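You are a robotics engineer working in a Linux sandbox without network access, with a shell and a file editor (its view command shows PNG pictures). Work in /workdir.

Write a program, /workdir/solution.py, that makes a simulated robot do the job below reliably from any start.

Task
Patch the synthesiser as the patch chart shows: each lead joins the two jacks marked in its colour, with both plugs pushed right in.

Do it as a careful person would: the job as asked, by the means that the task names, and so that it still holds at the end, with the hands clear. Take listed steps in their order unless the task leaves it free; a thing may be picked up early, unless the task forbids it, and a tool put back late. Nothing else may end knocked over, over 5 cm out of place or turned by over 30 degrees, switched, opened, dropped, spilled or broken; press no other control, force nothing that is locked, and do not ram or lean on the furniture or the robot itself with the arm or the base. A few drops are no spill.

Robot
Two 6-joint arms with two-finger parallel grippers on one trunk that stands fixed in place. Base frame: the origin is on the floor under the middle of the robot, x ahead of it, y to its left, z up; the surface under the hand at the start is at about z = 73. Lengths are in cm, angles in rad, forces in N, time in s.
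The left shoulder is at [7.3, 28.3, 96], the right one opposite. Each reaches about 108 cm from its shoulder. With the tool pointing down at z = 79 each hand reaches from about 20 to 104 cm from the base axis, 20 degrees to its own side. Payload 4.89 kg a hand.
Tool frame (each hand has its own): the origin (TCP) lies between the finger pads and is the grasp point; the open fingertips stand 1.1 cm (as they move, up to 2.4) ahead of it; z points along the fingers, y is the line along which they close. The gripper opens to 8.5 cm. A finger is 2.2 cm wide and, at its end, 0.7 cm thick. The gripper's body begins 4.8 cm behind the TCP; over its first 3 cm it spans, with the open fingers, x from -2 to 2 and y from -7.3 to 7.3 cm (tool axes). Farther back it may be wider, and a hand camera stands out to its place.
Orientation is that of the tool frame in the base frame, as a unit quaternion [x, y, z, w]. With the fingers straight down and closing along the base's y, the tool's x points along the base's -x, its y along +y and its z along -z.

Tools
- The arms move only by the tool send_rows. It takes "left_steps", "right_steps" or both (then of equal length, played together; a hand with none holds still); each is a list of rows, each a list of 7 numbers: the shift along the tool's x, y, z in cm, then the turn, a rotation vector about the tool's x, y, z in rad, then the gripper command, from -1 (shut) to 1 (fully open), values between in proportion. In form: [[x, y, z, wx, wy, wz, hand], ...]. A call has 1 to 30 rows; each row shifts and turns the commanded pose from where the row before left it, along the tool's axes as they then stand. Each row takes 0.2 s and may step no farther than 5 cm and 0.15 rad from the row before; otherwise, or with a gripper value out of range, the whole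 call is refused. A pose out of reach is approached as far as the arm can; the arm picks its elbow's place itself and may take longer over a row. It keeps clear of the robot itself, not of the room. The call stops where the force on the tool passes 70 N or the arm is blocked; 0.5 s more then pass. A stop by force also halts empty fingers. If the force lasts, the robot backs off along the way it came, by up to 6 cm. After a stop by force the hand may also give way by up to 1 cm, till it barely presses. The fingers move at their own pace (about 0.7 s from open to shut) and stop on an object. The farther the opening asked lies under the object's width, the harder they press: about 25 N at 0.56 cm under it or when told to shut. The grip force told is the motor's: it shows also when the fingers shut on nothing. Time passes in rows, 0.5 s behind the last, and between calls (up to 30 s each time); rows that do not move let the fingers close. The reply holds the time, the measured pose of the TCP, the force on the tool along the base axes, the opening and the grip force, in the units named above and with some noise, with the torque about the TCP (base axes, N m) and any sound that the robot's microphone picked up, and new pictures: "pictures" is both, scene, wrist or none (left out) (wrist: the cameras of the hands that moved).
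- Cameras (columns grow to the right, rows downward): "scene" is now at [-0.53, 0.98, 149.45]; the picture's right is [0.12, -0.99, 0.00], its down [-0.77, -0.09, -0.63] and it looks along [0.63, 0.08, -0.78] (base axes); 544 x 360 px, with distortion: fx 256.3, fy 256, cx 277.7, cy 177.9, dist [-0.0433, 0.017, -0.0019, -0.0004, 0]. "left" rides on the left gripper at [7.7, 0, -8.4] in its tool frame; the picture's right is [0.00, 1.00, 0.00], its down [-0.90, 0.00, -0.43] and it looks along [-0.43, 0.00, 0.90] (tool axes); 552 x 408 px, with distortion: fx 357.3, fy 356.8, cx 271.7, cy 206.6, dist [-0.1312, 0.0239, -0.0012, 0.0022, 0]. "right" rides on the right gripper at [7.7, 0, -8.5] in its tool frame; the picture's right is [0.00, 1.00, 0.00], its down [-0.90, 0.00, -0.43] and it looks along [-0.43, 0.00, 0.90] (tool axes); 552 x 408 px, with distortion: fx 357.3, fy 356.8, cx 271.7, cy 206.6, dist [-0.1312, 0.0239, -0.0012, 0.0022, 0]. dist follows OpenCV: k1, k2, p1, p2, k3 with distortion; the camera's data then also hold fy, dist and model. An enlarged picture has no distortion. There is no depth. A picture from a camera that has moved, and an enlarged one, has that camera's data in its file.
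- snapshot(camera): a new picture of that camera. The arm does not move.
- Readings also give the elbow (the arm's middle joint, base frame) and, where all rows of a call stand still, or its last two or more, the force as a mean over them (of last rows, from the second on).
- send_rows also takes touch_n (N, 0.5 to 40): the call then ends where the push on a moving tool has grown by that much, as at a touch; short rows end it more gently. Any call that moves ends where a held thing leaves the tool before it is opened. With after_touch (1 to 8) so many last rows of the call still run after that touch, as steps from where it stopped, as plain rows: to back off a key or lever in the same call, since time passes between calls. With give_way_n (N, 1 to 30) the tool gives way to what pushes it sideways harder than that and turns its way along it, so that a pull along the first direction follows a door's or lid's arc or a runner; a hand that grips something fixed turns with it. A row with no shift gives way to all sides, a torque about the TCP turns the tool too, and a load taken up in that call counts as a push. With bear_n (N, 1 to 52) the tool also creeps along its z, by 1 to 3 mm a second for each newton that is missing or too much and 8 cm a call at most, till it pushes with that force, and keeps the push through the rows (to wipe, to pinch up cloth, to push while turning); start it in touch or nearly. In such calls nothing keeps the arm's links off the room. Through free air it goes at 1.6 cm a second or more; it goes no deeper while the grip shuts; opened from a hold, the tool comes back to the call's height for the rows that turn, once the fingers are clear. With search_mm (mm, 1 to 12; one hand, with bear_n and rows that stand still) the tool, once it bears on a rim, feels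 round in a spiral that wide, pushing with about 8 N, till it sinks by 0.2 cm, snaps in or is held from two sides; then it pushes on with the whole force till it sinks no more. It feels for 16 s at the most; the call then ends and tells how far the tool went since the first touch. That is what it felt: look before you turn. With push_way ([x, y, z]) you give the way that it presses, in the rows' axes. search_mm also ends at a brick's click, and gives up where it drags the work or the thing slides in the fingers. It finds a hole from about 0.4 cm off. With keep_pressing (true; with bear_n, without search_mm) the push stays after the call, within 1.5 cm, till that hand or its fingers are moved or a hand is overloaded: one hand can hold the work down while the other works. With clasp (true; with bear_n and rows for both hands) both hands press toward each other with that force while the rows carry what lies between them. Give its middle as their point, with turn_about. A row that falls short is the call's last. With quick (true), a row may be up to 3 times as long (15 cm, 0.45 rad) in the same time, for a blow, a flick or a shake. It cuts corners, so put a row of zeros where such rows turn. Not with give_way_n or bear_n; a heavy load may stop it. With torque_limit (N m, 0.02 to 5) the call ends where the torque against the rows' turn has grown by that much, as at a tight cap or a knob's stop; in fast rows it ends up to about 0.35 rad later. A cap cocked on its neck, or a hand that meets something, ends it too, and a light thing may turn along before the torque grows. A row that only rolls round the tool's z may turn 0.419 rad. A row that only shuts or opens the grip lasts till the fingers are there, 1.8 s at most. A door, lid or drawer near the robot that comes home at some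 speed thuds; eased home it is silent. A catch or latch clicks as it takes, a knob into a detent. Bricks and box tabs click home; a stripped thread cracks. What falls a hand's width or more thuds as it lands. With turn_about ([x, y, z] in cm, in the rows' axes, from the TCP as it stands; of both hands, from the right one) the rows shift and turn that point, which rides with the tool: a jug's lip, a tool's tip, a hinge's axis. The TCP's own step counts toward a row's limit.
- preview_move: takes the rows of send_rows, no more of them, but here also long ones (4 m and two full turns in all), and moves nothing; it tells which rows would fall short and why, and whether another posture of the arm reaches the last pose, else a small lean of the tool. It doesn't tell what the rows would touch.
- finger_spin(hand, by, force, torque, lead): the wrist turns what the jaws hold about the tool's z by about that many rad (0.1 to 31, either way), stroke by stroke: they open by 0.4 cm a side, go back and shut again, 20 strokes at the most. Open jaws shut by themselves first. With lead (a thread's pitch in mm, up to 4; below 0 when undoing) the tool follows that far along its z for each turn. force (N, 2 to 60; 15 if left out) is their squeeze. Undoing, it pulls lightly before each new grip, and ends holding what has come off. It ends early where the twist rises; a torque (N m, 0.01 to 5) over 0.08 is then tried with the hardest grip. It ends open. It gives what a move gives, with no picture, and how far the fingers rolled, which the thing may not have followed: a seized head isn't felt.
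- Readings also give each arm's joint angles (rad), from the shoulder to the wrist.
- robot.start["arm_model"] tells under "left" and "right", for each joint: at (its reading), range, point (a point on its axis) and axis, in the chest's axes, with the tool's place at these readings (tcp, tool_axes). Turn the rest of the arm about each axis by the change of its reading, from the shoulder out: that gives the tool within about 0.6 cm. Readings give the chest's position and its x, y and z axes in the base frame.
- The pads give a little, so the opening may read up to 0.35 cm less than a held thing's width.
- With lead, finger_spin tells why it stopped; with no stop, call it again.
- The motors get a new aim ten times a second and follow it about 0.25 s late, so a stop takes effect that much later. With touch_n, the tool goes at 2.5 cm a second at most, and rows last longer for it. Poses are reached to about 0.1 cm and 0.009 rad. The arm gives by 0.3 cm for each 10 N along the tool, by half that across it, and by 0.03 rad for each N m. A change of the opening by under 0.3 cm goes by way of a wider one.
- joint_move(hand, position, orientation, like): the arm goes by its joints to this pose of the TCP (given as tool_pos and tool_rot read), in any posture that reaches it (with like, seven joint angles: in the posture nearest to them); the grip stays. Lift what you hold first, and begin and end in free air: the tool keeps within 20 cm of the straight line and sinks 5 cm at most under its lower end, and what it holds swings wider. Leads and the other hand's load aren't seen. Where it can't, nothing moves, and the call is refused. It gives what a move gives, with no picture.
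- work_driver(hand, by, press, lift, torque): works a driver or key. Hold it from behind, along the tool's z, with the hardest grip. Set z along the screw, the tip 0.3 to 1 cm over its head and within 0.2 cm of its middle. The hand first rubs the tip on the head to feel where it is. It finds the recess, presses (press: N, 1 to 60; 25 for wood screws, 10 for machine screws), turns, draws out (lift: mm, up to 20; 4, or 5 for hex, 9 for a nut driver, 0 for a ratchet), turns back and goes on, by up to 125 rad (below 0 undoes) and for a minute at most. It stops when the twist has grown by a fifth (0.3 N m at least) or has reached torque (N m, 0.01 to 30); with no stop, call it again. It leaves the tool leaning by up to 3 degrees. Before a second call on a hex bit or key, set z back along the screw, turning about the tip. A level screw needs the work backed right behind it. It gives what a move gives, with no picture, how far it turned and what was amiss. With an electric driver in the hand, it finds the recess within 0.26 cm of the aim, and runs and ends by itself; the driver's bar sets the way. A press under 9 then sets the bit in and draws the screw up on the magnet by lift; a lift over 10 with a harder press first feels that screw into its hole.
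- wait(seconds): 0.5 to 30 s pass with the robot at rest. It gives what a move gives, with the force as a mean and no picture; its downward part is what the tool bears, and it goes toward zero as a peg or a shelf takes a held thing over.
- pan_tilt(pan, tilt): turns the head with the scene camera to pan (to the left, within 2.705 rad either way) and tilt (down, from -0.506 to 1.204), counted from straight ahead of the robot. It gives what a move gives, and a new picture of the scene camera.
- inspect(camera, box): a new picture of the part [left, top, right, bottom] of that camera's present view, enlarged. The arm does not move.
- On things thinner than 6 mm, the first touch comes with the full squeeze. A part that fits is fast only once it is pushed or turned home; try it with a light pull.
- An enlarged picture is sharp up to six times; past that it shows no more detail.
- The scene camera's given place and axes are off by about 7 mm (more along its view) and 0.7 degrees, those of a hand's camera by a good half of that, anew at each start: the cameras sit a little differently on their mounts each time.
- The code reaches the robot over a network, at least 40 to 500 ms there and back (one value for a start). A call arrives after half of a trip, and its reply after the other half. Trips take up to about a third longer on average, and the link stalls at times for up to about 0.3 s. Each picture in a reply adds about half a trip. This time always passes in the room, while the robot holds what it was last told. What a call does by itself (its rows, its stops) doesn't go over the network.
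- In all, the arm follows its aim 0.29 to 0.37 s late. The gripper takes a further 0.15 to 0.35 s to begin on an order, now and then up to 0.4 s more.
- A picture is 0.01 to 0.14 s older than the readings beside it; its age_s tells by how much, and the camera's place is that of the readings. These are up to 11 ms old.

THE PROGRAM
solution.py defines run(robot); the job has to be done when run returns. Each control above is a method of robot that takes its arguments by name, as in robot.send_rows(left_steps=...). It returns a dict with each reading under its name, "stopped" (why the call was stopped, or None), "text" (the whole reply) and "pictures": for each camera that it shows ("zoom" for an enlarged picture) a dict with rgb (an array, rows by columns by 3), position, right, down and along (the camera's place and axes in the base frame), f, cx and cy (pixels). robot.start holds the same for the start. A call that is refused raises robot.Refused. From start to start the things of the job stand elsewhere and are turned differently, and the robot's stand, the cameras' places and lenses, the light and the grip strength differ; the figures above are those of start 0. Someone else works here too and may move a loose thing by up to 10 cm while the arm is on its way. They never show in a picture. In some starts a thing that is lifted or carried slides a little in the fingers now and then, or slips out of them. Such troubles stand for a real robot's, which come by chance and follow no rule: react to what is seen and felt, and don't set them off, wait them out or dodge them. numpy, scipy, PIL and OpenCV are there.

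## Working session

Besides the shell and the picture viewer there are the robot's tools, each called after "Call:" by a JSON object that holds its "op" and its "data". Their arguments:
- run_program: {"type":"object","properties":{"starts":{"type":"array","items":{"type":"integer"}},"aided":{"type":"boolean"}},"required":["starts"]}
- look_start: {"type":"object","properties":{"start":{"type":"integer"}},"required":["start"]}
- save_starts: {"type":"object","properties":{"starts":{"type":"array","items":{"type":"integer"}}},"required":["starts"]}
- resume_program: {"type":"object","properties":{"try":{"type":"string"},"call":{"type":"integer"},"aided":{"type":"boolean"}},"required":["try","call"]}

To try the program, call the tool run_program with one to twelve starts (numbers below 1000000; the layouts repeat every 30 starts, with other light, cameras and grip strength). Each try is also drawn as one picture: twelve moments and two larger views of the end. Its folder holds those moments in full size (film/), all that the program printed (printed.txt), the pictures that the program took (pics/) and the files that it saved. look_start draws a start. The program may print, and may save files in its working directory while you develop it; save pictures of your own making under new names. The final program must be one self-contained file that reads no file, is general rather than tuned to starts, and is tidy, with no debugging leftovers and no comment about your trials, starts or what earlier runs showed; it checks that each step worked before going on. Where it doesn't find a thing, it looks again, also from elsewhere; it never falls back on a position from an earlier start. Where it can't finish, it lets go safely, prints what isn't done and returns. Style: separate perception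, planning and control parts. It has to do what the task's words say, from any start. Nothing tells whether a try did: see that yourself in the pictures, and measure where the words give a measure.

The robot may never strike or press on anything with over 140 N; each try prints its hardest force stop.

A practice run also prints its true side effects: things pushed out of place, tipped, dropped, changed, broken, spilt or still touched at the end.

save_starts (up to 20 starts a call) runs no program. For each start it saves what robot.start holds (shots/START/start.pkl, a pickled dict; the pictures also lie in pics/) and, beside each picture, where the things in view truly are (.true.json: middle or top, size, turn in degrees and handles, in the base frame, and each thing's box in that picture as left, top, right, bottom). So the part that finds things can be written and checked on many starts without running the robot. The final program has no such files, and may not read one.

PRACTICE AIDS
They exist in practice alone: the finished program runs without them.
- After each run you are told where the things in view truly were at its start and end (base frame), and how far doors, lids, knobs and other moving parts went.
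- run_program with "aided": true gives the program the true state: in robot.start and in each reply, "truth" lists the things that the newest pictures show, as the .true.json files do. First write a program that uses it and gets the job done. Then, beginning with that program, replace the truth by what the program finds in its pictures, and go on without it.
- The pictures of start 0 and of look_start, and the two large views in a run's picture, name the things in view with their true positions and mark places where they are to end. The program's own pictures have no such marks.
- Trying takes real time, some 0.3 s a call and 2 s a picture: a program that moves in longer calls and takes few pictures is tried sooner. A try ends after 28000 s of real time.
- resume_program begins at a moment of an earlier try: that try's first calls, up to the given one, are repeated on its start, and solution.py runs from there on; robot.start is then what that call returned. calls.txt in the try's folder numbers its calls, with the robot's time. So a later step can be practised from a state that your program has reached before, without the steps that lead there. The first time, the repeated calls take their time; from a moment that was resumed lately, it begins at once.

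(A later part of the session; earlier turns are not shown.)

```bash
cd /workdir && cat src/p_job.py
```

```text
# ======================================================================================
# Control: the job
# ======================================================================================

ROUNDS, MOST_STEPS = 3, 30           # steps are counted for each lead in each round
PATIENCE = 4                         # troubles in a row with one step after which a lead is put down


class Bench:
    """Finds the synthesiser, the chart and the leads, and keeps track of them."""

    def __init__(self, robot, arms, eyes):
        self.robot, self.arms, self.eyes = robot, arms, eyes
        self.synth = self.chart = self.panel_print = self.patch = None
        self.side_of = {}

    def survey(self):
        """Find the synthesiser, set the hands' cameras right by its jacks and read the chart."""
        scene = self._search_from_head()
        self.eyes.white["scene"] = table_colour(scene, self.synth)
        patch = self._read_from_head()
        sightings = []
        for pose_of, reach in ((overview_pose, 4.0), (front_pose, 1.5), (end_pose, 1.0)):
            self.arms.move({hand: pose_of(self.synth, hand) for hand in HANDS})
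            for hand in HANDS:
                view = self.eyes.look(hand)
                if pose_of is overview_pose:
                    self.eyes.white[hand] = table_colour(view, self.synth)
                    self._note_sides(hand, self.eyes.corrected(hand, view))
                jacks = find_jacks(view, self.synth, reach)
                if len(jacks) < 5:
                    raise Trouble(f"the {hand} camera does not see the jacks")
                sightings.append((hand, view, jacks))
            self.synth, errors, miss = adjust(sightings, self.synth)
            if miss > 0.5:
                raise Trouble("the views of the jacks do not agree")
            self.eyes.mount_error.update(errors)
        fronts = [self.eyes.corrected(hand, view) for hand, view, _ in sightings[2:4]]
        self.panel_print = PanelPrint(fronts, self.synth)
        for view in fronts:
            if patch is None:
                self.chart = find_chart(view, self.synth)
                patch = read_chart(view, self.chart)
        if patch is None:
            raise Trouble("the chart cannot be read")
        self.patch = patch

    def step_aside(self):
        self.arms.move({hand: raised(self.arms.pose(hand), TRAVEL_Z) for hand in HANDS},
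                       {hand: aside_pose(hand) for hand in HANDS})

    def _search_from_head(self):
        self.step_aside()
        for pan in (None, 0.0, 0.4, -0.4):
            if pan is not None:
                self.eyes.turn_head(pan, 0.85)
            view = self.eyes.look("scene")
            synth = find_case(view)
            if synth is not None:
                self.synth = synth
                return view
        raise Trouble("the synthesiser is not in sight")

    def _read_from_head(self):
        self.chart = find_chart(self.eyes.look("scene"), self.synth)
        view = self.eyes.look_closely("scene", self.chart.at(CHART_SCALE * JACK_PLACES), 10.0)
        self.chart = find_chart(view, self.synth)
        return read_chart(view, self.chart)

    def _note_sides(self, hand, view):
        area = self.synth.at(grid(18.0, 20.0, 0.2, -CASE_HEIGHT) + [-SIDE[hand] * 18.0, 0.0, 0.0])
        for colour, likeness in view.likeness.items():
            plan = np.multiply(*view.resample(likeness, area))
            self.side_of.setdefault(colour, {})[hand] = cv2.morphologyEx(plan, cv2.MORPH_TOPHAT, np.ones((9, 9))).sum()

    def track(self, *cameras):
        """Bring the synthesiser's place up to date by one of these cameras; tells how far it has moved."""
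        before = self.synth
        if not any(self._track_in(self.eyes.look(camera)) for camera in cameras):
            raise Trouble("the synthesiser is not where it was")
        return np.abs(self.synth.at(JACK_PLACES) - before.at(JACK_PLACES)).max()

    def _track_in(self, view):
        found = self.panel_print.find(view, self.synth, 2.0) or self.panel_print.search(view, self.synth)
        self.synth = found or self.synth
        return found is not None

    def _find_again(self):
        """Search for the synthesiser afresh; the hands have to be empty."""
        z = self.synth.origin[2]
        self._search_from_head()
        self.synth = Synth(*self.synth.origin[:2], self.synth.heading, z)
        self.stand_by()
        self.track(*HANDS)

    def stand_by(self):
        self.arms.move({hand: raised(self.arms.pose(hand), TRAVEL_Z - 4.0) for hand in HANDS},
                       {hand: overview_pose(self.synth, hand) for hand in HANDS})

    def views_of_table(self, colour):
        """Views in which a lead may lie, the likeliest first, each with the middle of what it shows."""
        hands = sorted(HANDS, key=lambda hand: -self.side_of[colour][hand])
        self.stand_by()
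        first = self.eyes.look(hands[0])
        if not self._track_in(first) and not self._track_in(self.eyes.look(hands[1])):
            self._find_again()
            first = self.eyes.look(hands[0])
        for number, ((out, back), hand) in enumerate(itertools.product(LOOKOUTS, hands)):
            if number >= len(hands):
                self.arms.move({hand: overview_pose(self.synth, hand, out, back),
                                OTHER[hand]: overview_pose(self.synth, OTHER[hand], 28.0)})
            middle = np.r_[on_side(self.synth, hand, out, back + 15.0, 0.0)[:2], TABLE_Z + BARREL_RADIUS]
            yield self.eyes.look(hand) if number else first, middle

    def view_from_head(self, point):
        self.step_aside()
        return self.eyes.look_closely("scene", [point], 22.0)

    def doubtful(self, plugs):
        """Those of the plugs, (colour, hand, jack), that neither hand's camera shows right in."""
        self.stand_by()
        self.arms.move({hand: checking_pose(self.synth, hand) for hand in HANDS}, rest=0.4)
        for camera in HANDS:
            self.track(camera)
            plugs = [(colour, hand, jack) for colour, hand, jack in plugs if not self._shows_in(camera, colour, jack)]
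        return plugs

    def _shows_in(self, camera, colour, jack):
        hole = self.synth.jack(jack)
        view = self.eyes.look_closely(camera, [hole, hole + PLUG_LENGTH * UP], 1.0)
        height = plug_height(view, colour, hole, held=False)
        return height is not None and height < 0.2


class Job:
    """Patches one lead after the other, choosing each step by what the hands hold."""

    def __init__(self, robot):
        self.robot = robot
        self.arms = Arms(robot)
        self.eyes = Eyes(robot, self.arms)
        self.bench = Bench(robot, self.arms, self.eyes)
        self.in_hand = {}                # hand: its plug, in the tool's frame
        self.seated = set()              # jacks with their plugs right in
        self.grasp = None                # the grasp of a lead that is not off the table yet
        self.tried_grasps = []
        self.pinned = {}                 # colour: whether that lead was felt to be pinned down
        self.caught = {}                 # colour: whether that lead was seen to drag a cloth
        self.on_panel = False            # whether a loose end of the present lead may lie on the panel
        self.spot = None                 # where loose plugs hang to be taken
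        self.heading = None              # with which a hand comes to its jack
        self.troubles = 0                # in a row, with the present step

    @property
    def synth(self):
        return self.bench.synth

    def holders(self):
        return [hand for hand in HANDS if self.arms.holds(hand)]

    def plug_of(self, hand):
        return self.in_hand[hand].carried_by(self.arms.pose(hand))

    def attempt(self, what, step, *arguments):
        """Carry out a step; tells whether it went without trouble."""
        try:
            step(*arguments)
            return True
        except (Trouble, self.robot.Refused) as trouble:
            print(f"{what}: {trouble}")
            self.arms.wait(0.5)
            return False

    # ---- the whole job

    def run(self):
        leads = []
        if any(self.attempt("survey", self.bench.survey) for _ in range(3)):
            leads = plan_order(self.bench.patch)
        else:
            print("Not done: the synthesiser and its chart were not made out.")
        for _ in range(ROUNDS):
            due = [(colour, ends) for colour, ends in self.unfinished(leads) if not self.caught.get(colour)]
            if not due:
                break
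            for colour, ends in due:
                self.patch_lead(colour, ends)
            self.attempt("check", self.check, leads)
        self.attempt("clearing the hands", self.bench.step_aside)
        for colour, ends in self.unfinished(leads):
            print(f"Not done: the {colour} lead from {ends[0][1]} to {ends[1][1]}.")

    def unfinished(self, leads):
        return [(colour, ends) for colour, ends in leads if any(jack not in self.seated for _, jack in ends)]

    def check(self, leads):
        """Look at every plug that has been put in, and go to those that do not seem to be right in."""
        plugs = [(colour, hand, jack) for colour, ends in leads for hand, jack in ends if jack in self.seated]
        for colour, hand, jack in self.bench.doubtful(plugs):
            self.attempt(f"{colour} lead", self.press_again, colour, hand, jack)
            if self.holders():
                self.leave_plug(hand)

    # ---- one lead

    def patch_lead(self, colour, ends):
        """Join the jacks of ends, (hand, jack) in turn, or leave the lead after too many troubles."""
        last_step = None
        for _ in range(MOST_STEPS):
            step, *arguments = self.next_step(colour, ends)
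            if step != last_step:
                last_step, self.troubles = step, 0
            self.troubles = 0 if self.attempt(f"{colour} lead", step, *arguments) else self.troubles + 1
            if not self.unfinished([(colour, ends)]) or self.caught.get(colour):
                break
            if self.troubles >= PATIENCE:
                if not self.holders():
                    break
                self.put_down(colour, ends)
        self.put_down(colour, ends)

    def next_step(self, colour, ends):
        """The step that is due, followed by its arguments."""
        holders = self.holders()
        ready = [hand for hand in holders if self.arms.holds_barrel(hand) and is_upright(self.in_hand[hand])]
        done = [(hand, jack) for hand, jack in ends if jack in self.seated]
        waiting = [(hand, jack) for hand, jack in ends if jack not in self.seated]
        if all(hand in ready for hand, _ in waiting):
            return self.plug_in, colour, *waiting[0]
        if done:
            return self.pull_out, colour, *done[0]
        if not holders:
            return self.pick_up, colour
        if self.grasp:
            return self.draw_out if self.grasp.lifter else self.lift_off, colour, self.grasp
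        if len(holders) == 1 and self.on_panel:
            return self.raise_off_panel, holders[0]
        if len(holders) == 1:
            return self.take_loose_plug, colour, OTHER[holders[0]]
        return self.let_hang, next(hand for hand in HANDS if hand not in ready)

    def put_down(self, colour, ends):
        """Empty the hands, laying a loose lead on the table."""
        if self.holders() and not any(jack in self.seated for _, jack in ends):
            self.attempt(f"{colour} lead", self.lower_lead)
        for hand in self.holders():
            self.attempt(f"{colour} lead", self.let_go, hand)
        self.grasp = None

    def let_go(self, hand):
        self.arms.set_opening(hand, PLUG_OPENING)
        self.arms.move({hand: backed(self.arms.pose(hand), 8.0)}, speed=10.0)

    def lower_lead(self):
        if self.grasp:
            self.arms.move({self.grasp.hand: backed(self.grasp.pose, 1.0)}, speed=8.0)
            return
        if len(self.holders()) == 2:
            self.let_hang(HANDS[0])
        for holder in self.holders():
            self.hang_lead(holder, HOLDING_TURNS[0])
            self.arms.move(*plan_laying(self.synth, holder, self.arms.pose(holder), self.spot), speed=12.0)

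    # ---- from the table

    def pick_up(self, colour):
        grasp, entry = self.choose_grasp(colour)
        if entry is None or colour in self.caught:
            self.grip_lying(colour, grasp)
        else:
            self.tug(colour, grasp, entry)

    def tug(self, colour, grasp, entry):
        """Draw a lead a little way from where it enters a cloth, and see whether the cloth comes along."""
        before = self.bench.view_from_head(entry)
        self.grip_lying(colour, grasp)
        clear = self.grasp.pose.shifted(0.4 * UP)
        self.arms.move({grasp.hand: clear}, {grasp.hand: clear.shifted(TUG_LENGTH * level(grasp.plug.tip - entry))},
                       speed=2.5, touch=5.0)
        self.let_go(grasp.hand)
        self.caught[colour] = cloth_has_moved(before, self.bench.view_from_head(entry), colour, entry)
        if self.caught[colour]:
            raise Trouble("it is caught in a cloth, which it would drag along")

    def grip_lying(self, colour, grasp):
        hand, other = grasp.hand, OTHER[grasp.hand]
        self.arms.opening[hand] = self.arms.opening[other] = grasp.opening
        try:
            self.arms.move(plan_approach(self.synth, grasp), *({hand: backed(grasp.pose, d)} for d in (14.0, 5.0)))
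            self.grasp = grasp = self.refine_grasp(colour, grasp)
        finally:
            self.tried_grasps.append(grasp)
        self.arms.opening[hand] = grasp.opening
        self.arms.move({hand: backed(grasp.pose, 3.0)}, {hand: grasp.pose.shifted(1.5 * UP)}, speed=8.0)
        self.arms.move({hand: grasp.pose.shifted(0.03 * UP)}, speed=1.3, touch=4.0)
        self.arms.set_opening(hand, SHUT)
        if not self.arms.holds_barrel(hand):
            self.let_go(hand)
            raise Trouble("the fingers missed the plug")
        self.in_hand[hand] = grasp.plug.seen_from(self.arms.pose(hand))
        self.spot = hanging_spot(self.synth, hand)

    def surroundings(self, lift=0.0):
        return Surroundings(self.synth, self.bench.chart, bool(self.seated), lift)

    def grasps_of(self, colour, view, plug, hand, lifter, lift):
        others = view.coloured(but=colour)
        return plan_grasps(self.synth, self.surroundings(lift), plug, (hand, lifter, lift),
                           lambda points: view.resample(others, points)[0].mean(), self.tried_grasps)

    def choose_grasp(self, colour):
        """The best grasp of a lying lead, and the point, if any, at which the lead enters a cloth."""
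        for view, middle in self.bench.views_of_table(colour):
            plugs = lying_plugs(view, colour, middle, LOOKOUT_HALF, self.bench.chart)
            entries = entries_under(view, colour, self.synth) if plugs else []
            for pinned in [self.pinned[colour]] if colour in self.pinned else [len(entries) > 0, False]:
< truncated lines 319-343 >
...lf.arms.move({hand: raised(over, TABLE_Z + CABLE_LENGTH + 6.0)}, speed=2.5, touch=5.0):
            self.pinned[colour] = True
            self.put_down(colour, [])
            raise Trouble("the lead is held fast")
        self.lifted(colour)

    def lifted(self, colour):
        self.pinned[colour], self.on_panel, self.grasp = False, False, None
        self.tried_grasps.clear()

    def draw_out(self, colour, grasp):
        """Raise the end of the synthesiser, draw the lead out from under it and set it down."""
        hand, lifter = grasp.hand, grasp.lifter
        if self.arms.pose(hand).origin[2] < grasp.pose.origin[2] + 0.3:
            self.arms.move({hand: backed(grasp.pose, 0.4)})
        self.grip_cheek(lifter)
        try:
            self.arms.move(*[{lifter: cheek_pose(self.synth, lifter, share * grasp.lift)} for share in (0.5, 1.0)],
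                           speed=2.5)
            for extra in (0.0, 2.5):
                if extra:
                    self.arms.move({hand: self.arms.pose(hand).shifted(-4.0 * UP)}, speed=8.0)
                    self.arms.move({lifter: cheek_pose(self.synth, lifter, grasp.lift + extra)}, speed=2.5)
                if not self.arms.move({hand: drawing_pose(self.synth, grasp, 2.5 * extra)}, speed=2.5, touch=6.0):
                    self.lifted(colour)
                    return
            self.arms.move({hand: self.arms.pose(hand).shifted(-6.0 * UP)}, speed=8.0)
            raise Trouble("the lead is caught")
        finally:
            self.set_down(lifter, grasp.lift)

    def grip_cheek(self, hand):
        self.arms.opening[hand] = CHEEK_OPENING
        self.arms.move({hand: raised(cheek_pose(self.synth, hand), TRAVEL_Z - 6.0)},
                       {hand: cheek_pose(self.synth, hand).shifted(7.0 * UP)})
        self.bench.track(hand)
        grip = cheek_pose(self.synth, hand)
        self.arms.move({hand: grip.shifted(0.9 * UP)}, speed=10.0)
        self.arms.settle(hand, grip.shifted(0.9 * UP))
        self.arms.move({hand: grip.shifted(-0.15 * UP)}, speed=1.0, touch=4.0)
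        self.arms.set_opening(hand, SHUT)
        if abs(self.arms.gap(hand) - 2 * (CASE_HALF[0] - CHEEK_MIDDLE)) > 0.25:
            self.leave_cheek(hand)
            raise Trouble("the fingers missed the cheek of the synthesiser")

    def set_down(self, hand, lift):
        try:
            if self.arms.holds(hand):
                self.arms.move(*[{hand: cheek_pose(self.synth, hand, height)} for height in (lift / 2, 0.8)], speed=2.5)
                self.arms.move({hand: cheek_pose(self.synth, hand).shifted(-1.0 * UP)}, speed=1.0, touch=7.0)
        finally:
            self.leave_cheek(hand)

    def leave_cheek(self, hand):
        self.arms.set_opening(hand, CHEEK_OPENING)
        self.arms.move({hand: self.arms.pose(hand).shifted(8.0 * UP)}, {hand: waiting_pose(self.synth, hand)})

    # ---- from hand to hand

    def take_loose_plug(self, colour, hand):
        """Hang the lead from the other hand and take its lower plug upright."""
        holder = OTHER[hand]
        self.hang_lead(holder, HOLDING_TURNS[self.troubles % len(HOLDING_TURNS)])
        plug = self.see_loose_plug(colour, hand)
        pose = plan_taking(self.synth, self.surroundings(), hand, plug, self.arms.pose(holder))
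        if pose is None:
            raise Trouble("the hanging plug points the wrong way")
        self.arms.opening[hand] = TAKING_OPENING
        self.arms.move({hand: short_of(pose, 8.0)})
        self.arms.move({hand: short_of(pose, 3.0)}, {hand: pose}, speed=8.0)
        self.arms.settle(hand, pose)
        self.arms.set_opening(hand, SHUT)
        if not self.arms.holds_barrel(hand):
            self.arms.set_opening(hand, TAKING_OPENING)
            self.arms.move({hand: short_of(pose, 8.0)})
            raise Trouble("the fingers missed the hanging plug")
        self.in_hand[hand] = plug.seen_from(self.arms.pose(hand))
        usual = facing(self.synth, hand, np.r_[self.spot[:2], plug.middle[2] + 1.0], TAKING_TURN, 0.0)
        if turn_between(pose, usual) > 0.3 or self.troubles:
            self.arms.move({hand: usual, holder: hanging_pose(self.synth, holder, self.in_hand[holder], self.spot)})

    def hang_lead(self, holder, turn):
        hanging = hanging_pose(self.synth, holder, self.in_hand[holder], self.spot, turn)
        pose = self.arms.pose(holder)
        if np.linalg.norm(hanging.at(CAMERA_PLACE) - pose.at(CAMERA_PLACE)) > 2.0:
            self.arms.move({holder: way_round(self.synth, pose, hanging)}, {holder: hanging}, speed=20.0, eased=True)

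    def see_loose_plug(self, colour, hand):
        """The hanging plug, from two sides."""
        self.arms.opening[hand] = WIDEST_GAP
        aslant, plug = self.watch_till_still(colour, hand, self.find_loose_plug(colour, hand))
        self.arms.move({hand: peering_poses(self.synth, hand, plug.middle)[1]})
        ahead, seen = self.see_closely(colour, hand, plug, 4.5)
        middle = crossing_point(aslant.camera.origin, plug.middle, ahead.camera.origin, seen.middle)
        guess = Plug(middle + seen.shoulder - seen.middle, seen.axis)
        plug, in_aslant, in_ahead = fit_plug([aslant, ahead], colour, guess, 1.0, 0.8)
        if in_aslant < 0.8 or in_ahead < 0.9:
            raise Trouble("the views of the hanging plug do not agree")
        return plug

    def find_loose_plug(self, colour, hand):
        for expected in (self.spot, self.spot + 8.0 * UP):
            self.arms.move({hand: peering_poses(self.synth, hand, expected)[0]}, rest=0.6)
            plug = hanging_plug(self.eyes.look(hand), colour, expected, 10.0)
            if plug is not None:
                return plug
        raise Trouble("the hanging plug is not in sight")

    def see_closely(self, colour, hand, plug, reach):
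        """A close view of a hanging plug that is within reach of where it was, and the plug in it."""
        view = self.eyes.look_closely(hand, [plug.middle], reach + 1.5)
        seen = hanging_plug(view, colour, plug.middle, reach)
        if seen is None:
            raise Trouble("the hanging plug is out of sight")
        return view, fit_plug([view], colour, seen, 1.0, 0.3)[0]

    def watch_till_still(self, colour, hand, plug):
        view, plug = self.see_closely(colour, hand, plug, 3.0)
        for _ in range(8):
            self.arms.wait(0.7)
            before = view.pixel(plug.middle)
            later, plug = self.see_closely(colour, hand, plug, 3.0)
            swing = np.linalg.norm(view.pixel(plug.middle) - before) / view.pixels_per_cm(plug.middle)
            view = later
            if swing < 0.15:
                break
        return view, plug

    def let_hang(self, hand):
        """While the other hand holds the lead up, let go of a plug that is not held upright."""
        holder = OTHER[hand]
        stages = plan_handover(self.synth, hand, self.arms.poses(), self.in_hand, self.spot)
        self.arms.move(*stages, speed=14.0)
        if not self.arms.holds(holder):
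            raise Trouble("the plug has slipped out of the fingers")
        self.on_panel = False
        self.arms.set_opening(hand, TAKING_OPENING)
        release = self.arms.pose(hand)
        self.arms.move({hand: release.shifted(-7.0 * level(release.axes[:, 2]))})

    # ---- into the jacks

    def go_before(self, hand, jack, in_hand):
        """Bring a hand, with what it holds, before a jack, and the other to where it sees it."""
        self.on_panel = True
        for _ in range(2):
            self.heading = plugging_heading(self.synth, hand, jack, self.seated - {jack})
            goals = {hand: backed(over_jack(in_hand, self.synth.jack(jack), 2.0, self.heading), 7.5),
                     OTHER[hand]: watching_pose(self.synth, OTHER[hand], jack)}
            height = 24.0 if len(self.holders()) == 2 else 13.0
            self.arms.move(*route(self.synth, self.arms.poses(), goals, height), speed=18.0)
            if self.bench.track(hand, OTHER[hand], "scene") < 0.8:
                return
        raise Trouble("the synthesiser keeps moving")

    def plug_in(self, colour, hand, jack):
        self.go_before(hand, jack, self.in_hand[hand])
        self.arms.move({hand: over_jack(self.in_hand[hand], self.synth.jack(jack), 2.0, self.heading)},
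                       speed=10.0, rest=0.4)
        try:
            hole = self.measure(colour, hand, jack)
            self.enter(hand, hole)
            self.push_home(colour, hand, hole)
        except Trouble:
            self.arms.move({hand: self.arms.pose(hand).shifted(2.0 * UP)}, speed=3.0)
            self.arms.move({hand: backed(self.arms.pose(hand), 7.0)}, speed=10.0)
            raise
        self.seated.add(jack)
        self.leave_plug(hand)

    def measure(self, colour, hand, jack):
        """See from two sides how a hand holds its plug over a jack; gives the jack's middle."""
        if self.bench.track(hand, OTHER[hand]) > 0.6:
            raise Trouble("the synthesiser has moved")
        own = self.eyes.look_closely(hand, [self.synth.jack(jack), self.plug_of(hand).along(-PLUG_LENGTH)], 1.0)
        plug = self.see_held_plug(colour, hand, jack, own) if self.arms.holds_barrel(hand) else None
        self.in_hand[hand] = plug.seen_from(self.arms.pose(hand)) if plug else ASKEW
        if not is_upright(self.in_hand[hand]):
            raise Trouble("the plug has slid in the fingers")
        hole = find_hole(own, self.synth, JACKS[jack])
        return self.synth.jack(jack) if hole is None else hole

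    def see_held_plug(self, colour, hand, jack, own):
        """The plug that a hand holds, or None. A cable in the line of sight can mislead, so a
        plug that seems to have slid is looked at from a second place."""
        watcher, guess, sightings = OTHER[hand], self.plug_of(hand), []
        for back in np.roll(VANTAGES, self.troubles):
            if sightings or self.troubles:
                self.arms.move({watcher: watching_pose(self.synth, watcher, jack, back)}, speed=10.0, rest=0.4)
            side = self.eyes.look_closely(watcher, [guess.tip, guess.along(-PLUG_LENGTH)], 1.5)
            plug, agreement = held_plug(own, side, colour, guess, self.arms.pose(hand))
            if agreement > 0.6 and confirmed(guess, plug):
                return confirmed(guess, plug)
            sightings.append((plug, agreement))
        plug, agreement = max(sightings, key=lambda sighting: sighting[1])
        return plug if agreement > 0.6 else None

    def enter(self, hand, hole):
        """Set the pin into the mouth of the jack."""
        def over(height):
            return over_jack(self.in_hand[hand], hole, height, self.heading)

        self.arms.move({hand: over(1.0)}, {hand: over(0.35)}, speed=3.0)
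        if self.troubles:
            self.arms.move(*({hand: pose} for pose in brushing(over(0.35))), speed=3.0)
        self.arms.settle(hand, over(0.35))
        self.arms.move({hand: over(-0.5)}, speed=1.0, touch=5.0)
        if self.plug_of(hand).tip[2] > hole[2] - 0.3:
            self.arms.feel_for_hole(hand)
            if self.plug_of(hand).tip[2] > hole[2] - 0.7 or not self.arms.holds(hand):
                raise Trouble("the pin does not enter the jack")

    def height_in(self, colour, hand, hole):
        view = self.eyes.look_closely(hand, [hole, hole + PLUG_LENGTH * UP], 1.0)
        return plug_height(view, colour, hole, held=True)

    def push_home(self, colour, hand, hole):
        """Push a plug whose pin is in the jack till it is seen to sit on the panel."""
        for _ in range(3):
            pose = self.arms.pose(hand)
            room = min(pose.at(FINGER_CORNERS)[:, 2].min(), self.plug_of(hand).shoulder[2]) - hole[2]
            self.arms.move({hand: pose.shifted(-(room + 0.5) * UP)}, speed=1.5, rest=0.6)
            height = self.height_in(colour, hand, hole)
            if height is None or height > PIN_LENGTH - 0.3:
                raise Trouble("the pin is not in the jack")
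            if height < 0.12:
                return
            self.arms.set_opening(hand, PLUG_OPENING)
            self.grip_standing(hand, hole, height)
        raise Trouble("the plug does not go right in")

    def grip_standing(self, hand, hole, height):
        pose = over_jack(UPRIGHT, hole, height - PIN_LENGTH, self.heading)
        self.arms.move({hand: pose}, speed=4.0)
        self.arms.settle(hand, pose)
        self.arms.set_opening(hand, SHUT)
        self.in_hand[hand] = standing(hole, height).seen_from(self.arms.pose(hand))

    def leave_plug(self, hand):
        self.arms.set_opening(hand, PLUG_OPENING)
        self.arms.move(*({hand: pose} for pose in leaving(self.arms.pose(hand))), speed=10.0)

    def take_hold_in(self, colour, hand, jack):
        """Grip the plug in a jack; gives how far it stands out of it."""
        self.arms.opening[hand] = PLUG_OPENING
        self.go_before(hand, jack, UPRIGHT)
        hole = self.synth.jack(jack)
        before, away = leaving(over_jack(UPRIGHT, hole, -PIN_LENGTH, self.heading))
        self.arms.move({hand: before}, speed=10.0, rest=0.4)
        height = self.height_in(colour, hand, hole)
        if height is None:
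            self.seated.discard(jack)
            self.arms.move({hand: away})
            raise Trouble(f"no plug of it is in {jack}")
        self.grip_standing(hand, hole, height)
        if not self.arms.holds_barrel(hand):
            self.leave_plug(hand)
            raise Trouble(f"the fingers missed the plug in {jack}")
        return height

    def press_again(self, colour, hand, jack):
        self.take_hold_in(colour, hand, jack)
        self.seated.discard(jack)
        self.push_home(colour, hand, self.synth.jack(jack))
        self.seated.add(jack)

    def pull_out(self, colour, hand, jack):
        """Unplug a lead whose other plug has got away, to hang it up and start afresh."""
        self.take_hold_in(colour, hand, jack)
        self.seated.discard(jack)
        self.spot = hanging_spot(self.synth, hand)
        self.arms.move({hand: self.arms.pose(hand).shifted(2.5 * UP)}, speed=1.5)
        self.arms.move({hand: backed(self.arms.pose(hand), 8.0)}, speed=8.0)

    def raise_off_panel(self, hand):
        """Raise a lead whose other plug has fallen, feeling whether that has caught on something."""
        self.arms.move({each: raised(self.arms.pose(each), TRAVEL_Z - 6.0) for each in HANDS},
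                       {OTHER[hand]: aside_pose(OTHER[hand])}, speed=14.0)
        goal = raising_pose(self.synth, hand, RAISING_PLACES[self.troubles % len(RAISING_PLACES)])
        if self.arms.move({hand: goal.shifted(-14.0 * UP)}, {hand: goal}, speed=2.5, touch=7.0):
            self.arms.move({hand: self.arms.pose(hand).shifted(-4.0 * UP)}, speed=8.0)
            raise Trouble("its loose end has caught on something")
        self.on_panel = False


def run(robot):
    Job(robot).run()
```

```bash
cd /workdir && sed -n 312,348p src/p_job.py; sed -n 165,230p src/d_plug.py; cat t22.py; cat dev.py
```

```text
    def choose_grasp(self, colour):
        """The best grasp of a lying lead, and the point, if any, at which the lead enters a cloth."""
        for view, middle in self.bench.views_of_table(colour):
            plugs = lying_plugs(view, colour, middle, LOOKOUT_HALF, self.bench.chart)
            entries = entries_under(view, colour, self.synth) if plugs else []
            for pinned in [self.pinned[colour]] if colour in self.pinned else [len(entries) > 0, False]:
                grasps = [grasp for plug in plugs for role in plan_roles(self.synth, plug, entries, pinned)
                          for grasp in self.grasps_of(colour, view, plug, *role)]
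                if grasps:
                    entry = entry_into_cloth(view, colour, middle, LOOKOUT_HALF)
                    return min(grasps, key=lambda grasp: grasp.cost), entry
        raise Trouble("no plug of it is in sight with room around it")

    def refine_grasp(self, colour, grasp):
        """Much the same grasp, planned anew from a close view."""
        view = self.eyes.look_closely(grasp.hand, [grasp.plug.middle], 4.0)
        plug = resting_plug(view, colour, grasp.plug)
        grasps = self.grasps_of(colour, view, plug, grasp.hand, grasp.lifter, grasp.lift) if plug else []
        grasps = [new for new in grasps if turn_between(new.pose, grasp.pose) < 0.3]
        if not grasps:
            self.arms.move({grasp.hand: backed(grasp.pose, 14.0)})
            raise Trouble("there is no room around the plug" if plug else "the plug is no longer where it was seen")
        return min(grasps, key=lambda new: new.cost)

    def lift_off(self, colour, grasp):
        """Lift a lead that seems to lie free, feeling whether it does."""
        hand = grasp.hand
        self.arms.move({hand: backed(grasp.pose, 3.0)}, speed=8.0)
        hanging = hanging_pose(self.synth, hand, self.in_hand[hand], self.spot)
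        over = Frame((grasp.pose.origin + hanging.origin) / 2, grasp.pose.axes)
        if self.arms.move({hand: raised(over, TABLE_Z + CABLE_LENGTH + 6.0)}, speed=2.5, touch=5.0):
            self.pinned[colour] = True
            self.put_down(colour, [])
            raise Trouble("the lead is held fast")
        self.lifted(colour)

    axes = np.column_stack([np.cross(aside, ahead), aside, ahead])      # the first points down
    found = []
    for ratio in np.exp(np.linspace(-0.3, 0.3, 5) * min(reach / 10, 1.0)):
        plane = Frame(view.camera.origin + ratio * sight, axes)
        found += spot_plugs(view, colour, plane, (reach + 2.0, reach + 2.0), range(-100, 101, 10))
    return max(found, key=lambda spot: spot[0])[1] if found else None


def crossing_point(first_eye, first_point, second_eye, second_point):
    """Where the second line of sight passes nearest to the first."""
    ways = np.column_stack([first_eye - first_point, second_point - second_eye])
    return second_eye + ways[:, 1] * np.linalg.lstsq(ways, first_eye - second_eye, rcond=None)[0][1]


def entries_under(view, colour, synth):
    """Points (in the panel's frame) where a lead goes out of sight at the synthesiser. There are
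    none if it keeps away from it, or is seen unbroken from end to end."""
    area = grid(55.0, 45.0, 0.15, CABLE_RADIUS - CASE_HEIGHT)
    lead = np.multiply(*view.resample(view.likeness[colour], synth.at(area))) > 0.4
    corners = np.array([[u * CASE_HALF[0], v * CASE_HALF[1], z] for u in (-1, 1) for v in (-1, 1)
                        for z in (-CASE_HEIGHT, 0.0)])
    shadow = synth.local(view.on_level(view.pixel(synth.at(corners)), TABLE_Z + CABLE_RADIUS))
    outside = np.ones(lead.shape, np.uint8)
    cv2.fillConvexPoly(outside, cv2.convexHull(np.round((shadow - area[0, 0])[:, :2] / 0.15).astype(np.int32)), 0)
    lead &= outside > 0
    touching = lead & (cv2.distanceTransform(outside, cv2.DIST_L2, 5) * 0.15 < 0.55)
    _, pieces = cv2.connectedComponents(cv2.dilate(lead.astype(np.uint8), np.ones((5, 5), np.uint8)))
    for piece in np.unique(pieces[touching]):
        if 2 * cv2.minEnclosingCircle(area[lead & (pieces == piece), :2].astype(np.float32))[1] > CABLE_LENGTH + 3.0:
            return area[:0, 0]
    return area[touching] if touching.sum() >= 3 else area[:0, 0]


def broad_parts(mask, width):
    """The parts of a mask that are at least so many samples wide."""
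    return cv2.morphologyEx(mask.astype(np.uint8), cv2.MORPH_OPEN, np.ones((width, width), np.uint8)) > 0


def entry_into_cloth(view, colour, middle, half_size):
    """A point at which a lead's cable goes out of sight at the edge of a cloth, or None."""
    step = 0.15
    area = middle + grid(*half_size, step)
    lead = np.multiply(*view.resample(view.likeness[colour], area)) > 0.4
    cloth = broad_parts(np.multiply(*view.resample(view.coloured(but=colour), area)) > 0.5, 19)
    from_cloth = step * cv2.distanceTransform((~cloth).astype(np.uint8), cv2.DIST_L2, 5)
    count, pieces = cv2.connectedComponents(cv2.dilate(lead.astype(np.uint8), np.ones((9, 9), np.uint8)))
    for piece in (lead & (pieces == number) for number in range(1, count)):
        points = area[piece]
        along = points @ np.linalg.svd(points - points.mean(0), full_matrices=False)[2][0]
        for end in (np.argmin(along), np.argmax(along)) if np.ptp(along) > PLUG_LENGTH else ():
            width = np.sum(np.linalg.norm(points - points[end], axis=1) < 1.0) * step ** 2
            if from_cloth[piece][end] < 0.6 and width < CABLE_RADIUS + BARREL_RADIUS:
                return points[end]
    return None


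def cloth_has_moved(before, after, colour, near):
    """Whether the outline of a cloth near a point differs between two views from one place."""
    area = near + grid(20.0, 20.0, 0.15)
    was, now = (broad_parts(np.multiply(*view.resample(view.coloured(but=colour), area)) > 0.5, 19)
                for view in (before, after))
    return broad_parts(was != now, 7).any()
from dev import *
for run in sorted(glob.glob('runs/026_*')):
    run=run[5:]
    L,sy,view,tool=replay(run); out=[]; seen=set()
    for e in L:
        for a in e['after']:
            m=re.search(r'\] grasp (\w+)',a)
            if m and m[1] not in seen:
                seen.add(m[1]); v=view(e); mid=np.r_[on_side(sy,e['cam'],21,2,0)[:2],73.48]
                out.append((m[1][0],entry_into_cloth(v,m[1],mid,LOOKOUT_HALF)))
    print(run,out)
# start pictures of the right hand in all layouts
S=pickle.load(open('synths.pkl','rb'))
for s in range(30):
    sy=Synth(*S[s]); p=start(s)['pictures']['right']; v=View(p); v=View(p,white=table_colour(v,sy))
    r=[(c,entry_into_cloth(v,c,np.r_[on_side(sy,'right',21,2,0)[:2],73.48],LOOKOUT_HALF)) for c in('green','blue','purple')]
    r=[x for x in r if x[1] is not None]
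    if r: print(s,r)
import glob,json,pickle,cv2,numpy as np,time,sys
for f in sorted(glob.glob('/workdir/src/*.py')): exec(compile(open(f).read(),f,'exec'))
from mont import mont
def start(s): return pickle.load(open(f'/workdir/shots/{s}/start.pkl','rb'))
def truth(s):
    T={}
    for c in ['scene','left','right']:
        for t in json.load(open(f'/workdir/shots/{s}/pics/000_{c}.true.json'))['things']: T[(t['name'],tuple(t['centre']))]=t
    return list(T.values())
def pic(f):
    p=json.load(open(f[:-4]+'.json')); p['rgb']=cv2.imread(f)[:,:,::-1].copy(); return p
np.set_printoptions(precision=2,suppress=True,linewidth=160)
def survey(s,run='013'):
    D=pickle.load(open(f'/workdir/runs/{run}_start{s}/views.pkl','rb'))
    o,h,err=pickle.load(open(f'/workdir/runs/{run}_start{s}/cal.pkl','rb')); sy=Synth(o[0],o[1],h,o[2])
    W={h:table_colour(View(D['near',h]),sy) for h in HANDS}; W['scene']=table_colour(View(D['scene']),sy); err['scene']=np.zeros(6)
    V={k:View(p,err[c],W[c]) for k,p in D.items() for c in [k[1] if isinstance(k,tuple) else 'scene']}
    return sy,V
import re
def replay(run):
    """pictures of a traced run with callers, calibrated"""
    R=f'/workdir/runs/{run}'
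    pics=[f for f in sorted(glob.glob(R+'/pics/*.png'),key=lambda f:int(f.split('/')[-1].split('_')[0])) if '/000_' not in f]; k=0; L=[]
    for l in open(R+'/trace.txt'):
        m=re.search(r"(\w+) (snapshot|inspect) \{'camera': '(\w+)'",l) or re.search(r"(\w+) (pan_tilt)()",l)
        if m: L.append(dict(f=pics[k],by=m[1],cam=m[3] or 'scene',after=[])); k+=1
        elif L: L[-1]['after'].append(l.rstrip())
        m=re.search(r'< survey \[([^\]]*)\] (\S+)',l)
        if m: o=[float(x) for x in m[1].split()]; sy=Synth(o[0],o[1],float(m[2]))
    S=[(e['cam'],View(pic(e['f'])),None) for e in L if e['by']=='survey'][:6]
    W={c:table_colour(v,sy) for c,v,_ in S[:2]}
    sy,err,miss=adjust([(c,v,find_jacks(v,sy,1.0)) for c,v,_ in S],sy)
    st=start(int(run.split('start')[1])%30); mount={}
    for h in HANDS:
        v=View(pic(R+f'/pics/000_{h}.png')); T=Frame(st[h+'_tool_pos'],Rotation.from_quat(st[h+'_tool_rot']).as_matrix())
        mount[h]=Frame(v.camera.local(T.origin),v.camera.axes.T@T.axes)
    def view(e): return View(pic(e['f']),err[e['cam']],W[e['cam']])
    def tool(e):
        c=View(pic(e['f'])).camera; m=mount[e['cam']]; return Frame(c.at(m.origin),c.axes@m.axes)
    return L,sy,view,tool
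def draw(v,p,col=(255,255,0)):
    im=np.ascontiguousarray(v.rgb[:,:,::-1]); a=unit(np.cross(p.axis,p.middle-v.camera.origin))
    for s in (-1,1):
        P=[p.along(t)+s*r*a for t,r in ((1.4,0),(1.25,.175),(0,.175),(0,.48),(-2.6,.48),(-2.6,.38),(-3.6,.26))]
        cv2.polylines(im,[(v.pixel(P)*16).astype(np.int32)],False,col,1,cv2.LINE_AA,4)
    return im
```

```bash
cd /workdir && cat src/b_view.py; for s in 30 39; do echo == $s; ls runs/031_start$s; cat runs/031_start$s/printed.txt | head -20; grep -n "" runs/031_start$s/trace.txt | cut -c1-150 | tail -40; done
```

```text
# ======================================================================================
# Perception: pictures
# ======================================================================================

# Range of hue (degrees) and saturation of each colour, once the table is made grey.
COLOURS = {"red": (-10, 8, 0.62), "yellow": (44, 68, 0.66), "green": (115, 150, 0.46),
           "blue": (211, 234, 0.56), "purple": (256, 285, 0.46)}


class View:
    """A picture with its camera. The mount error is a shift and a turn in the camera's axes;
    white is the table's colour as this camera shows it."""

    def __init__(self, picture, mount_error=np.zeros(6), white=np.full(3, 150.0)):
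        self.picture, self.white = picture, white
        self.rgb = picture.get("rgb")
        u, _, vt = np.linalg.svd(np.column_stack([picture["right"], picture["down"], picture["along"]]))
        given = Frame(picture["position"], u @ vt)
        self.camera = Frame(given.at(mount_error[:3]),
                            given.axes @ Rotation.from_rotvec(mount_error[3:]).as_matrix())
        self.focal = np.array([picture["f"], picture.get("fy", picture["f"])], float)
        self.centre = np.array([picture["cx"], picture["cy"]], float)
        self.distortion = np.array(picture.get("dist", np.zeros(5)), float)
        self.size = np.array(self.rgb.shape[1::-1])

    def _distort(self, flat):
        k1, k2, p1, p2, k3 = self.distortion
        x, y = flat[..., 0], flat[..., 1]
        r2 = np.minimum(x * x + y * y, 2.0)
        radial = 1 + r2 * (k1 + r2 * (k2 + r2 * k3))
        return np.stack([x * radial + 2 * p1 * x * y + p2 * (r2 + 2 * x * x),
                         y * radial + p1 * (r2 + 2 * y * y) + 2 * p2 * x * y], -1)

    def pixel(self, points):
        local = self.camera.local(points)
        return self._distort(local[..., :2] / np.maximum(local[..., 2:], 1e-3)) * self.focal + self.centre

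    def ray(self, pixels):
        """Rays through pixels, scaled to unit depth."""
        seen = (np.asarray(pixels, float) - self.centre) / self.focal
        flat = seen.copy()
        for _ in range(12):
            flat += seen - self._distort(flat)
        return np.concatenate([flat, np.ones_like(flat[..., :1])], -1) @ self.camera.axes.T

    def on_level(self, pixels, z):
        rays = self.ray(pixels)
        return self.camera.origin + rays * (z - self.camera.origin[2]) / rays[..., 2:]

    def shows(self, pixels, margin=1.0):
        return np.all((pixels >= margin) & (pixels <= self.size - 1 - margin), -1)

    def pixels_per_cm(self, point):
        return self.focal[0] / self.camera.local(point)[2]

    def box_around(self, points, margin=0.0, smallest=90):
        """The part of the picture that holds these points, for an enlarged picture."""
        pixels = self.pixel(points).reshape(-1, 2)
        half = np.maximum(np.ptp(pixels, axis=0) / 2 + margin, smallest / 2 * self.size / self.size[0])
        half = np.minimum(half, self.size / 2)
        middle = np.clip((pixels.min(0) + pixels.max(0)) / 2, half, self.size - half)
        return [int(round(edge)) for edge in (*(middle - half), *(middle + half))]

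    def brightness(self):
        return np.log(self.rgb.astype(np.float32).mean(2) + 12.0)

    def likeness(self):
        """For each lead's colour, how much of each pixel has it, from 0 to 1."""
        hue, saturation, value = cv2.split(cv2.cvtColor((self.rgb / self.white).astype(np.float32), cv2.COLOR_RGB2HSV))
        saturation *= value / (value + 0.08)
        maps = {}
        for colour, (lowest, highest, full) in COLOURS.items():
            outside = np.abs((hue - (lowest + highest) / 2 + 180) % 360 - 180) - (highest - lowest) / 2
            maps[colour] = np.clip(1 - outside / 6, 0, 1) * np.clip(saturation / full, 0, 1)
        return maps

    def coloured(self, but=None):
        """How much of each pixel has the colour of any lead, but for one."""
        return np.max([likeness for colour, likeness in self.likeness.items() if colour != but], 0)

    def resample(self, image, points):
        """The image's values at these points in space, and whether each is in the picture."""
        pixels = self.pixel(points).astype(np.float32)
        return sample(image, pixels), self.shows(pixels)


def sample(image, pixels):
    pixels = np.clip(pixels, -1e4, 1e4).astype(np.float32)
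    return cv2.remap(image, pixels[..., 0], pixels[..., 1], cv2.INTER_LINEAR, borderMode=cv2.BORDER_REPLICATE)


def shifted(image, shift):
    """The image's values so many columns and rows farther on."""
    return cv2.warpAffine(image, np.float32([[1, 0, -shift[0]], [0, 1, -shift[1]]]), image.shape[::-1])


def blur(image, sigma):
    return cv2.GaussianBlur(image, (0, 0), sigma)


def grid(half_width, half_depth, step, z=0.0):
    """Points of a level rectangle: columns run along the first axis, rows along the second."""
    columns, rows = (np.arange(-round(half / step), round(half / step) + 1) * step
                     for half in (half_width, half_depth))
    u, v = np.meshgrid(columns, rows)
    return np.stack([u, v, np.full_like(u, z)], -1)


def peak(scores):
    """Column, row (between the samples) and height of the highest score."""
    row, column = np.unravel_index(np.argmax(scores), scores.shape)

    def refined(line, i):
        if not 0 < i < len(line) - 1:
            return float(i)
        return i + 0.5 * (line[i - 1] - line[i + 1]) / min(line[i - 1] + line[i + 1] - 2 * line[i], -1e-9)

    return np.array([refined(scores[row], column), refined(scores[:, column], row)]), scores[row, column]


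== 30
calls.txt
film
film.png
pics
printed.txt
solution.py
trace.txt
91s TEST DROP left
95s red lead: the move stopped: test drop
425s blue lead: it is caught in a cloth, which it would drag along
497s TEST DROP right
500s yellow lead: the move stopped: test drop
514s yellow lead: the plug has slid in the fingers
594s Not done: the blue lead from FILTER CUTOFF to ENV OUT.
594s cpu 25 t 594.0
537:[347  569.4] track True 0.07 [58.69  9.56 77.96] -2.49
538:[348  569.4]    measure inspect {'camera': 'left', 'box': [227, 109, 317, 356]}
539:[349  569.4]    see_held_plug inspect {'camera': 'right', 'box': [194, 111, 284, 198]}
540:[349  569.4] fit held_plug 2 yellow [54.82 14.49 81.3 ] [-0.01  0.   -1.  ] moved [ 0.12  0.14 -0.1 ] ag 0.985 0.985 err [ 0.04  0.19 -0.1 ] tilt 
541:[349  569.4] < measure in hand d [0.02 0.16 0.14] ang [-0.52  0.12] hole [-0.03  0.03]
542:[350  572.2]    enter 4 L [53.31, 14.4, 82.79] F[-1.0, 0.0, -0.8] g0.97 
543:[351  573.8]    enter 4 L [53.29, 14.46, 82.14] F[-2.7, 2.9, 3.5] g0.97 
544:[351  573.8] > push_home yellow left
545:[352  576.2]    push_home 8 L [53.26, 14.46, 81.14] F[-4.2, 3.8, 12.5] g0.97  heard: snap
546:[353  576.2]    height_in inspect {'camera': 'left', 'box': [233, 192, 323, 354]}
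547:[353  576.2] fit plug_height 1 yellow [54.72 14.23 77.97] [-0.   -0.01 -1.  ] moved [-0.   -0.02 -0.19] ag 0.994 err [ 0.12  0.04 -0.03] tilt 0.7/
548:[354  578.6]    leave_plug 1 L [53.25, 14.46, 81.14] F[0.4, 0.9, 0.6] g1.68 
549:[355  580.8]    leave_plug 7 L [44.62, 16.35, 87.31] F[-1.1, 0.7, -1.1] g1.68 
550:[355  580.8] > put_down yellow
551:[355  580.8] > check
552:[356  584.6]    stand_by 15 L [53.02, 30.78, 105.54] F[-0.5, -0.3, 0.3] g1.68 R [51.35, -11.04, 105.5] F[-0.2, 0.1, -1.1] g1.69 
553:[357  587.1]    doubtful 8 L [44.83, 21.57, 95.51] F[-0.3, -0.1, -0.5] g1.68 R [43.71, -1.5, 95.57] F[-0.3, 0.6, 0.6] g1.69 
554:[358  587.1]    track snapshot {'camera': 'left'}
555:[358  587.1] track True 0.06 [58.64  9.59 77.96] -2.46
556:[359  587.1]    _shows_in inspect {'camera': 'left', 'box': [273, 172, 363, 238]}
557:[359  587.1] fit plug_height 1 red [59.28 18.89 77.99] [ 0.02 -0.01 -1.  ] moved [ 0.01  0.04 -0.17] ag 0.998 err [ 0.06  0.1  -0.01] tilt 1.5/0
558:[360  587.1]    _shows_in inspect {'camera': 'left', 'box': [224, 186, 314, 252]}
559:[360  587.1] fit plug_height 1 red [59.07 14.09 77.99] [ 0.01 -0.   -1.  ] moved [ 0.02  0.02 -0.17] ag 0.997 err [ 0.05  0.1  -0.01] tilt 0.8/0
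560:[361  587.1]    _shows_in inspect {'camera': 'left', 'box': [311, 161, 401, 228]}
561:[361  587.1] fit plug_height 1 green [59.46 22.26 77.94] [ 0.05 -0.01 -1.  ] moved [ 0.01  0.01 -0.22] ag 0.990 err [ 0.    0.08 -0.06] tilt 2.8/0
562:[362  587.1]    _shows_in inspect {'camera': 'left', 'box': [114, 216, 204, 283]}
563:[362  587.1] fit plug_height 1 green [58.53  1.49 77.99] [ 0.01 -0.01 -1.  ] moved [ 0.03  0.02 -0.17] ag 0.996 err [ 0.02  0.1  -0.01] tilt 0.9/0
564:[363  587.1]    _shows_in inspect {'camera': 'left', 'box': [151, 206, 241, 273]}
565:[363  587.1] fit plug_height 1 purple [58.73  6.09 77.98] [ 0.01 -0.01 -1.  ] moved [ 0.03  0.03 -0.18] ag 0.998 err [ 0.02  0.11 -0.02] tilt 1.0/
566:[364  587.1]    _shows_in inspect {'camera': 'left', 'box': [297, 127, 387, 193]}
567:[364  587.1] fit plug_height 1 purple [55.03 22.48 77.98] [ 0.02 -0.01 -1.  ] moved [ 0.01  0.03 -0.18] ag 0.994 err [ 0.01  0.09 -0.02] tilt 1.2/
568:[365  587.1]    _shows_in inspect {'camera': 'left', 'box': [82, 225, 172, 292]}
569:[365  587.1] fit plug_height 1 yellow [58.35 -3.11 77.98] [ 0.01 -0.02 -1.  ] moved [ 0.04  0.03 -0.18] ag 0.998 err [ 0.03  0.11 -0.02] tilt 1.6/
570:[366  587.1]    _shows_in inspect {'camera': 'left', 'box': [202, 157, 292, 223]}
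571:[366  587.1] fit plug_height 1 yellow [54.67 14.28 78.  ] [ 0.01 -0.01 -1.  ] moved [ 0.02  0.03 -0.16] ag 0.997 err [ 0.06  0.09 -0.  ] tilt 0.9/
572:[367  587.1]    track snapshot {'camera': 'right'}
573:[367  587.1] track True 0.04 [58.65  9.55 77.96] -2.58
574:[368  594.0]    step_aside 13 L [51.96, 46.27, 112.05] F[0.0, 0.1, 0.1] g1.68 R [51.84, -45.8, 112.09] F[-0.1, 0.0, -0.9] g1.69 
575:[368  594.0] !! Not done: the blue lead from FILTER CUTOFF to ENV OUT.
576:[368  594.0] !! cpu 25 t 594.0
== 39
calls.txt
film
film.png
pics
printed.txt
solution.py
trace.txt
107s TEST DROP right
110s red lead: the move stopped: test drop
124s red lead: the plug has slid in the fingers
282s TEST DROP left
286s green lead: the move stopped: test drop
300s green lead: the plug has slid in the fingers
312s Traceback (most recent call last):
  File "solution.py", line 1961, in run
    try: run_final(_Spy(robot))
         ~~~~~~~~~^^^^^^^^^^^^^
  File "solution.py", line 1878, in run_final
    Job(robot).run()
    ~~~~~~~~~~~~~~^^
  File "solution.py", line 1438, in run
    self.patch_lead(colour, ends)
    ~~~~~~~~~~~~~~~^^^^^^^^^^^^^^
  File "solution.py", line 1464, in patch_lead
    self.troubles = 0 if self.attempt(f"{colour} lead", step, *arguments) else self.troubles + 1
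                         ~~~~~~~~~~~~^^^^^^^^^^^^^^^^^^^^^^^^^^^^^^^^^^^^
  File "solution.py", line 1418, in attempt
344:  File "solution.py", line 1891, in g
345:    if _time.time()-_J['T0']>2200: raise RuntimeError('wall clock guard')
346:                                   ^^^^^^^^^^^^^^^^^^^^^^^^^^^^^^^^^^^^^^
347:RuntimeError: wall clock guard
348:
349:[210  311.8] !! Traceback (most recent call last):
350:  File "solution.py", line 1961, in run
351:    try: run_final(_Spy(robot))
352:         ~~~~~~~~~^^^^^^^^^^^^^
353:  File "solution.py", line 1878, in run_final
354:    Job(robot).run()
355:    ~~~~~~~~~~~~~~^^
356:  File "solution.py", line 1438, in run
357:    self.patch_lead(colour, ends)
358:    ~~~~~~~~~~~~~~~^^^^^^^^^^^^^^
359:  File "solution.py", line 1464, in patch_lead
360:    self.troubles = 0 if self.attempt(f"{colour} lead", step, *arguments) else self.troubles + 1
361:                         ~~~~~~~~~~~~^^^^^^^^^^^^^^^^^^^^^^^^^^^^^^^^^^^^
362:  File "solution.py", line 1418, in attempt
363:    step(*arguments)
364:    ~~~~^^^^^^^^^^^^
365:  File "solution.py", line 1916, in w
366:    r=f(s,*a,**k)
367:  File "solution.py", line 1655, in take_loose_plug
368:    plug = self.see_loose_plug(colour, hand)
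369:  File "solution.py", line 1682, in see_loose_plug
370:    aslant, plug = self.watch_till_still(colour, hand, self.find_loose_plug(colour, hand))
371:                   ~~~~~~~~~~~~~~~~~~~~~^^^^^^^^^^^^^^^^^^^^^^^^^^^^^^^^^^^^^^^^^^^^^^^^^^
372:  File "solution.py", line 1711, in watch_till_still
373:    self.arms.wait(0.7)
374:    ~~~~~~~~~~~~~~^^^^^
375:  File "solution.py", line 1166, in wait
376:    self.readings.update(self.robot.wait(seconds=seconds))
377:                         ~~~~~~~~~~~~~~~^^^^^^^^^^^^^^^^^
378:  File "solution.py", line 1891, in g
379:    if _time.time()-_J['T0']>2200: raise RuntimeError('wall clock guard')
380:                                   ^^^^^^^^^^^^^^^^^^^^^^^^^^^^^^^^^^^^^^
381:RuntimeError: wall clock guard
382:
383:[210  311.8] !! cpu 14 t 311.8
```

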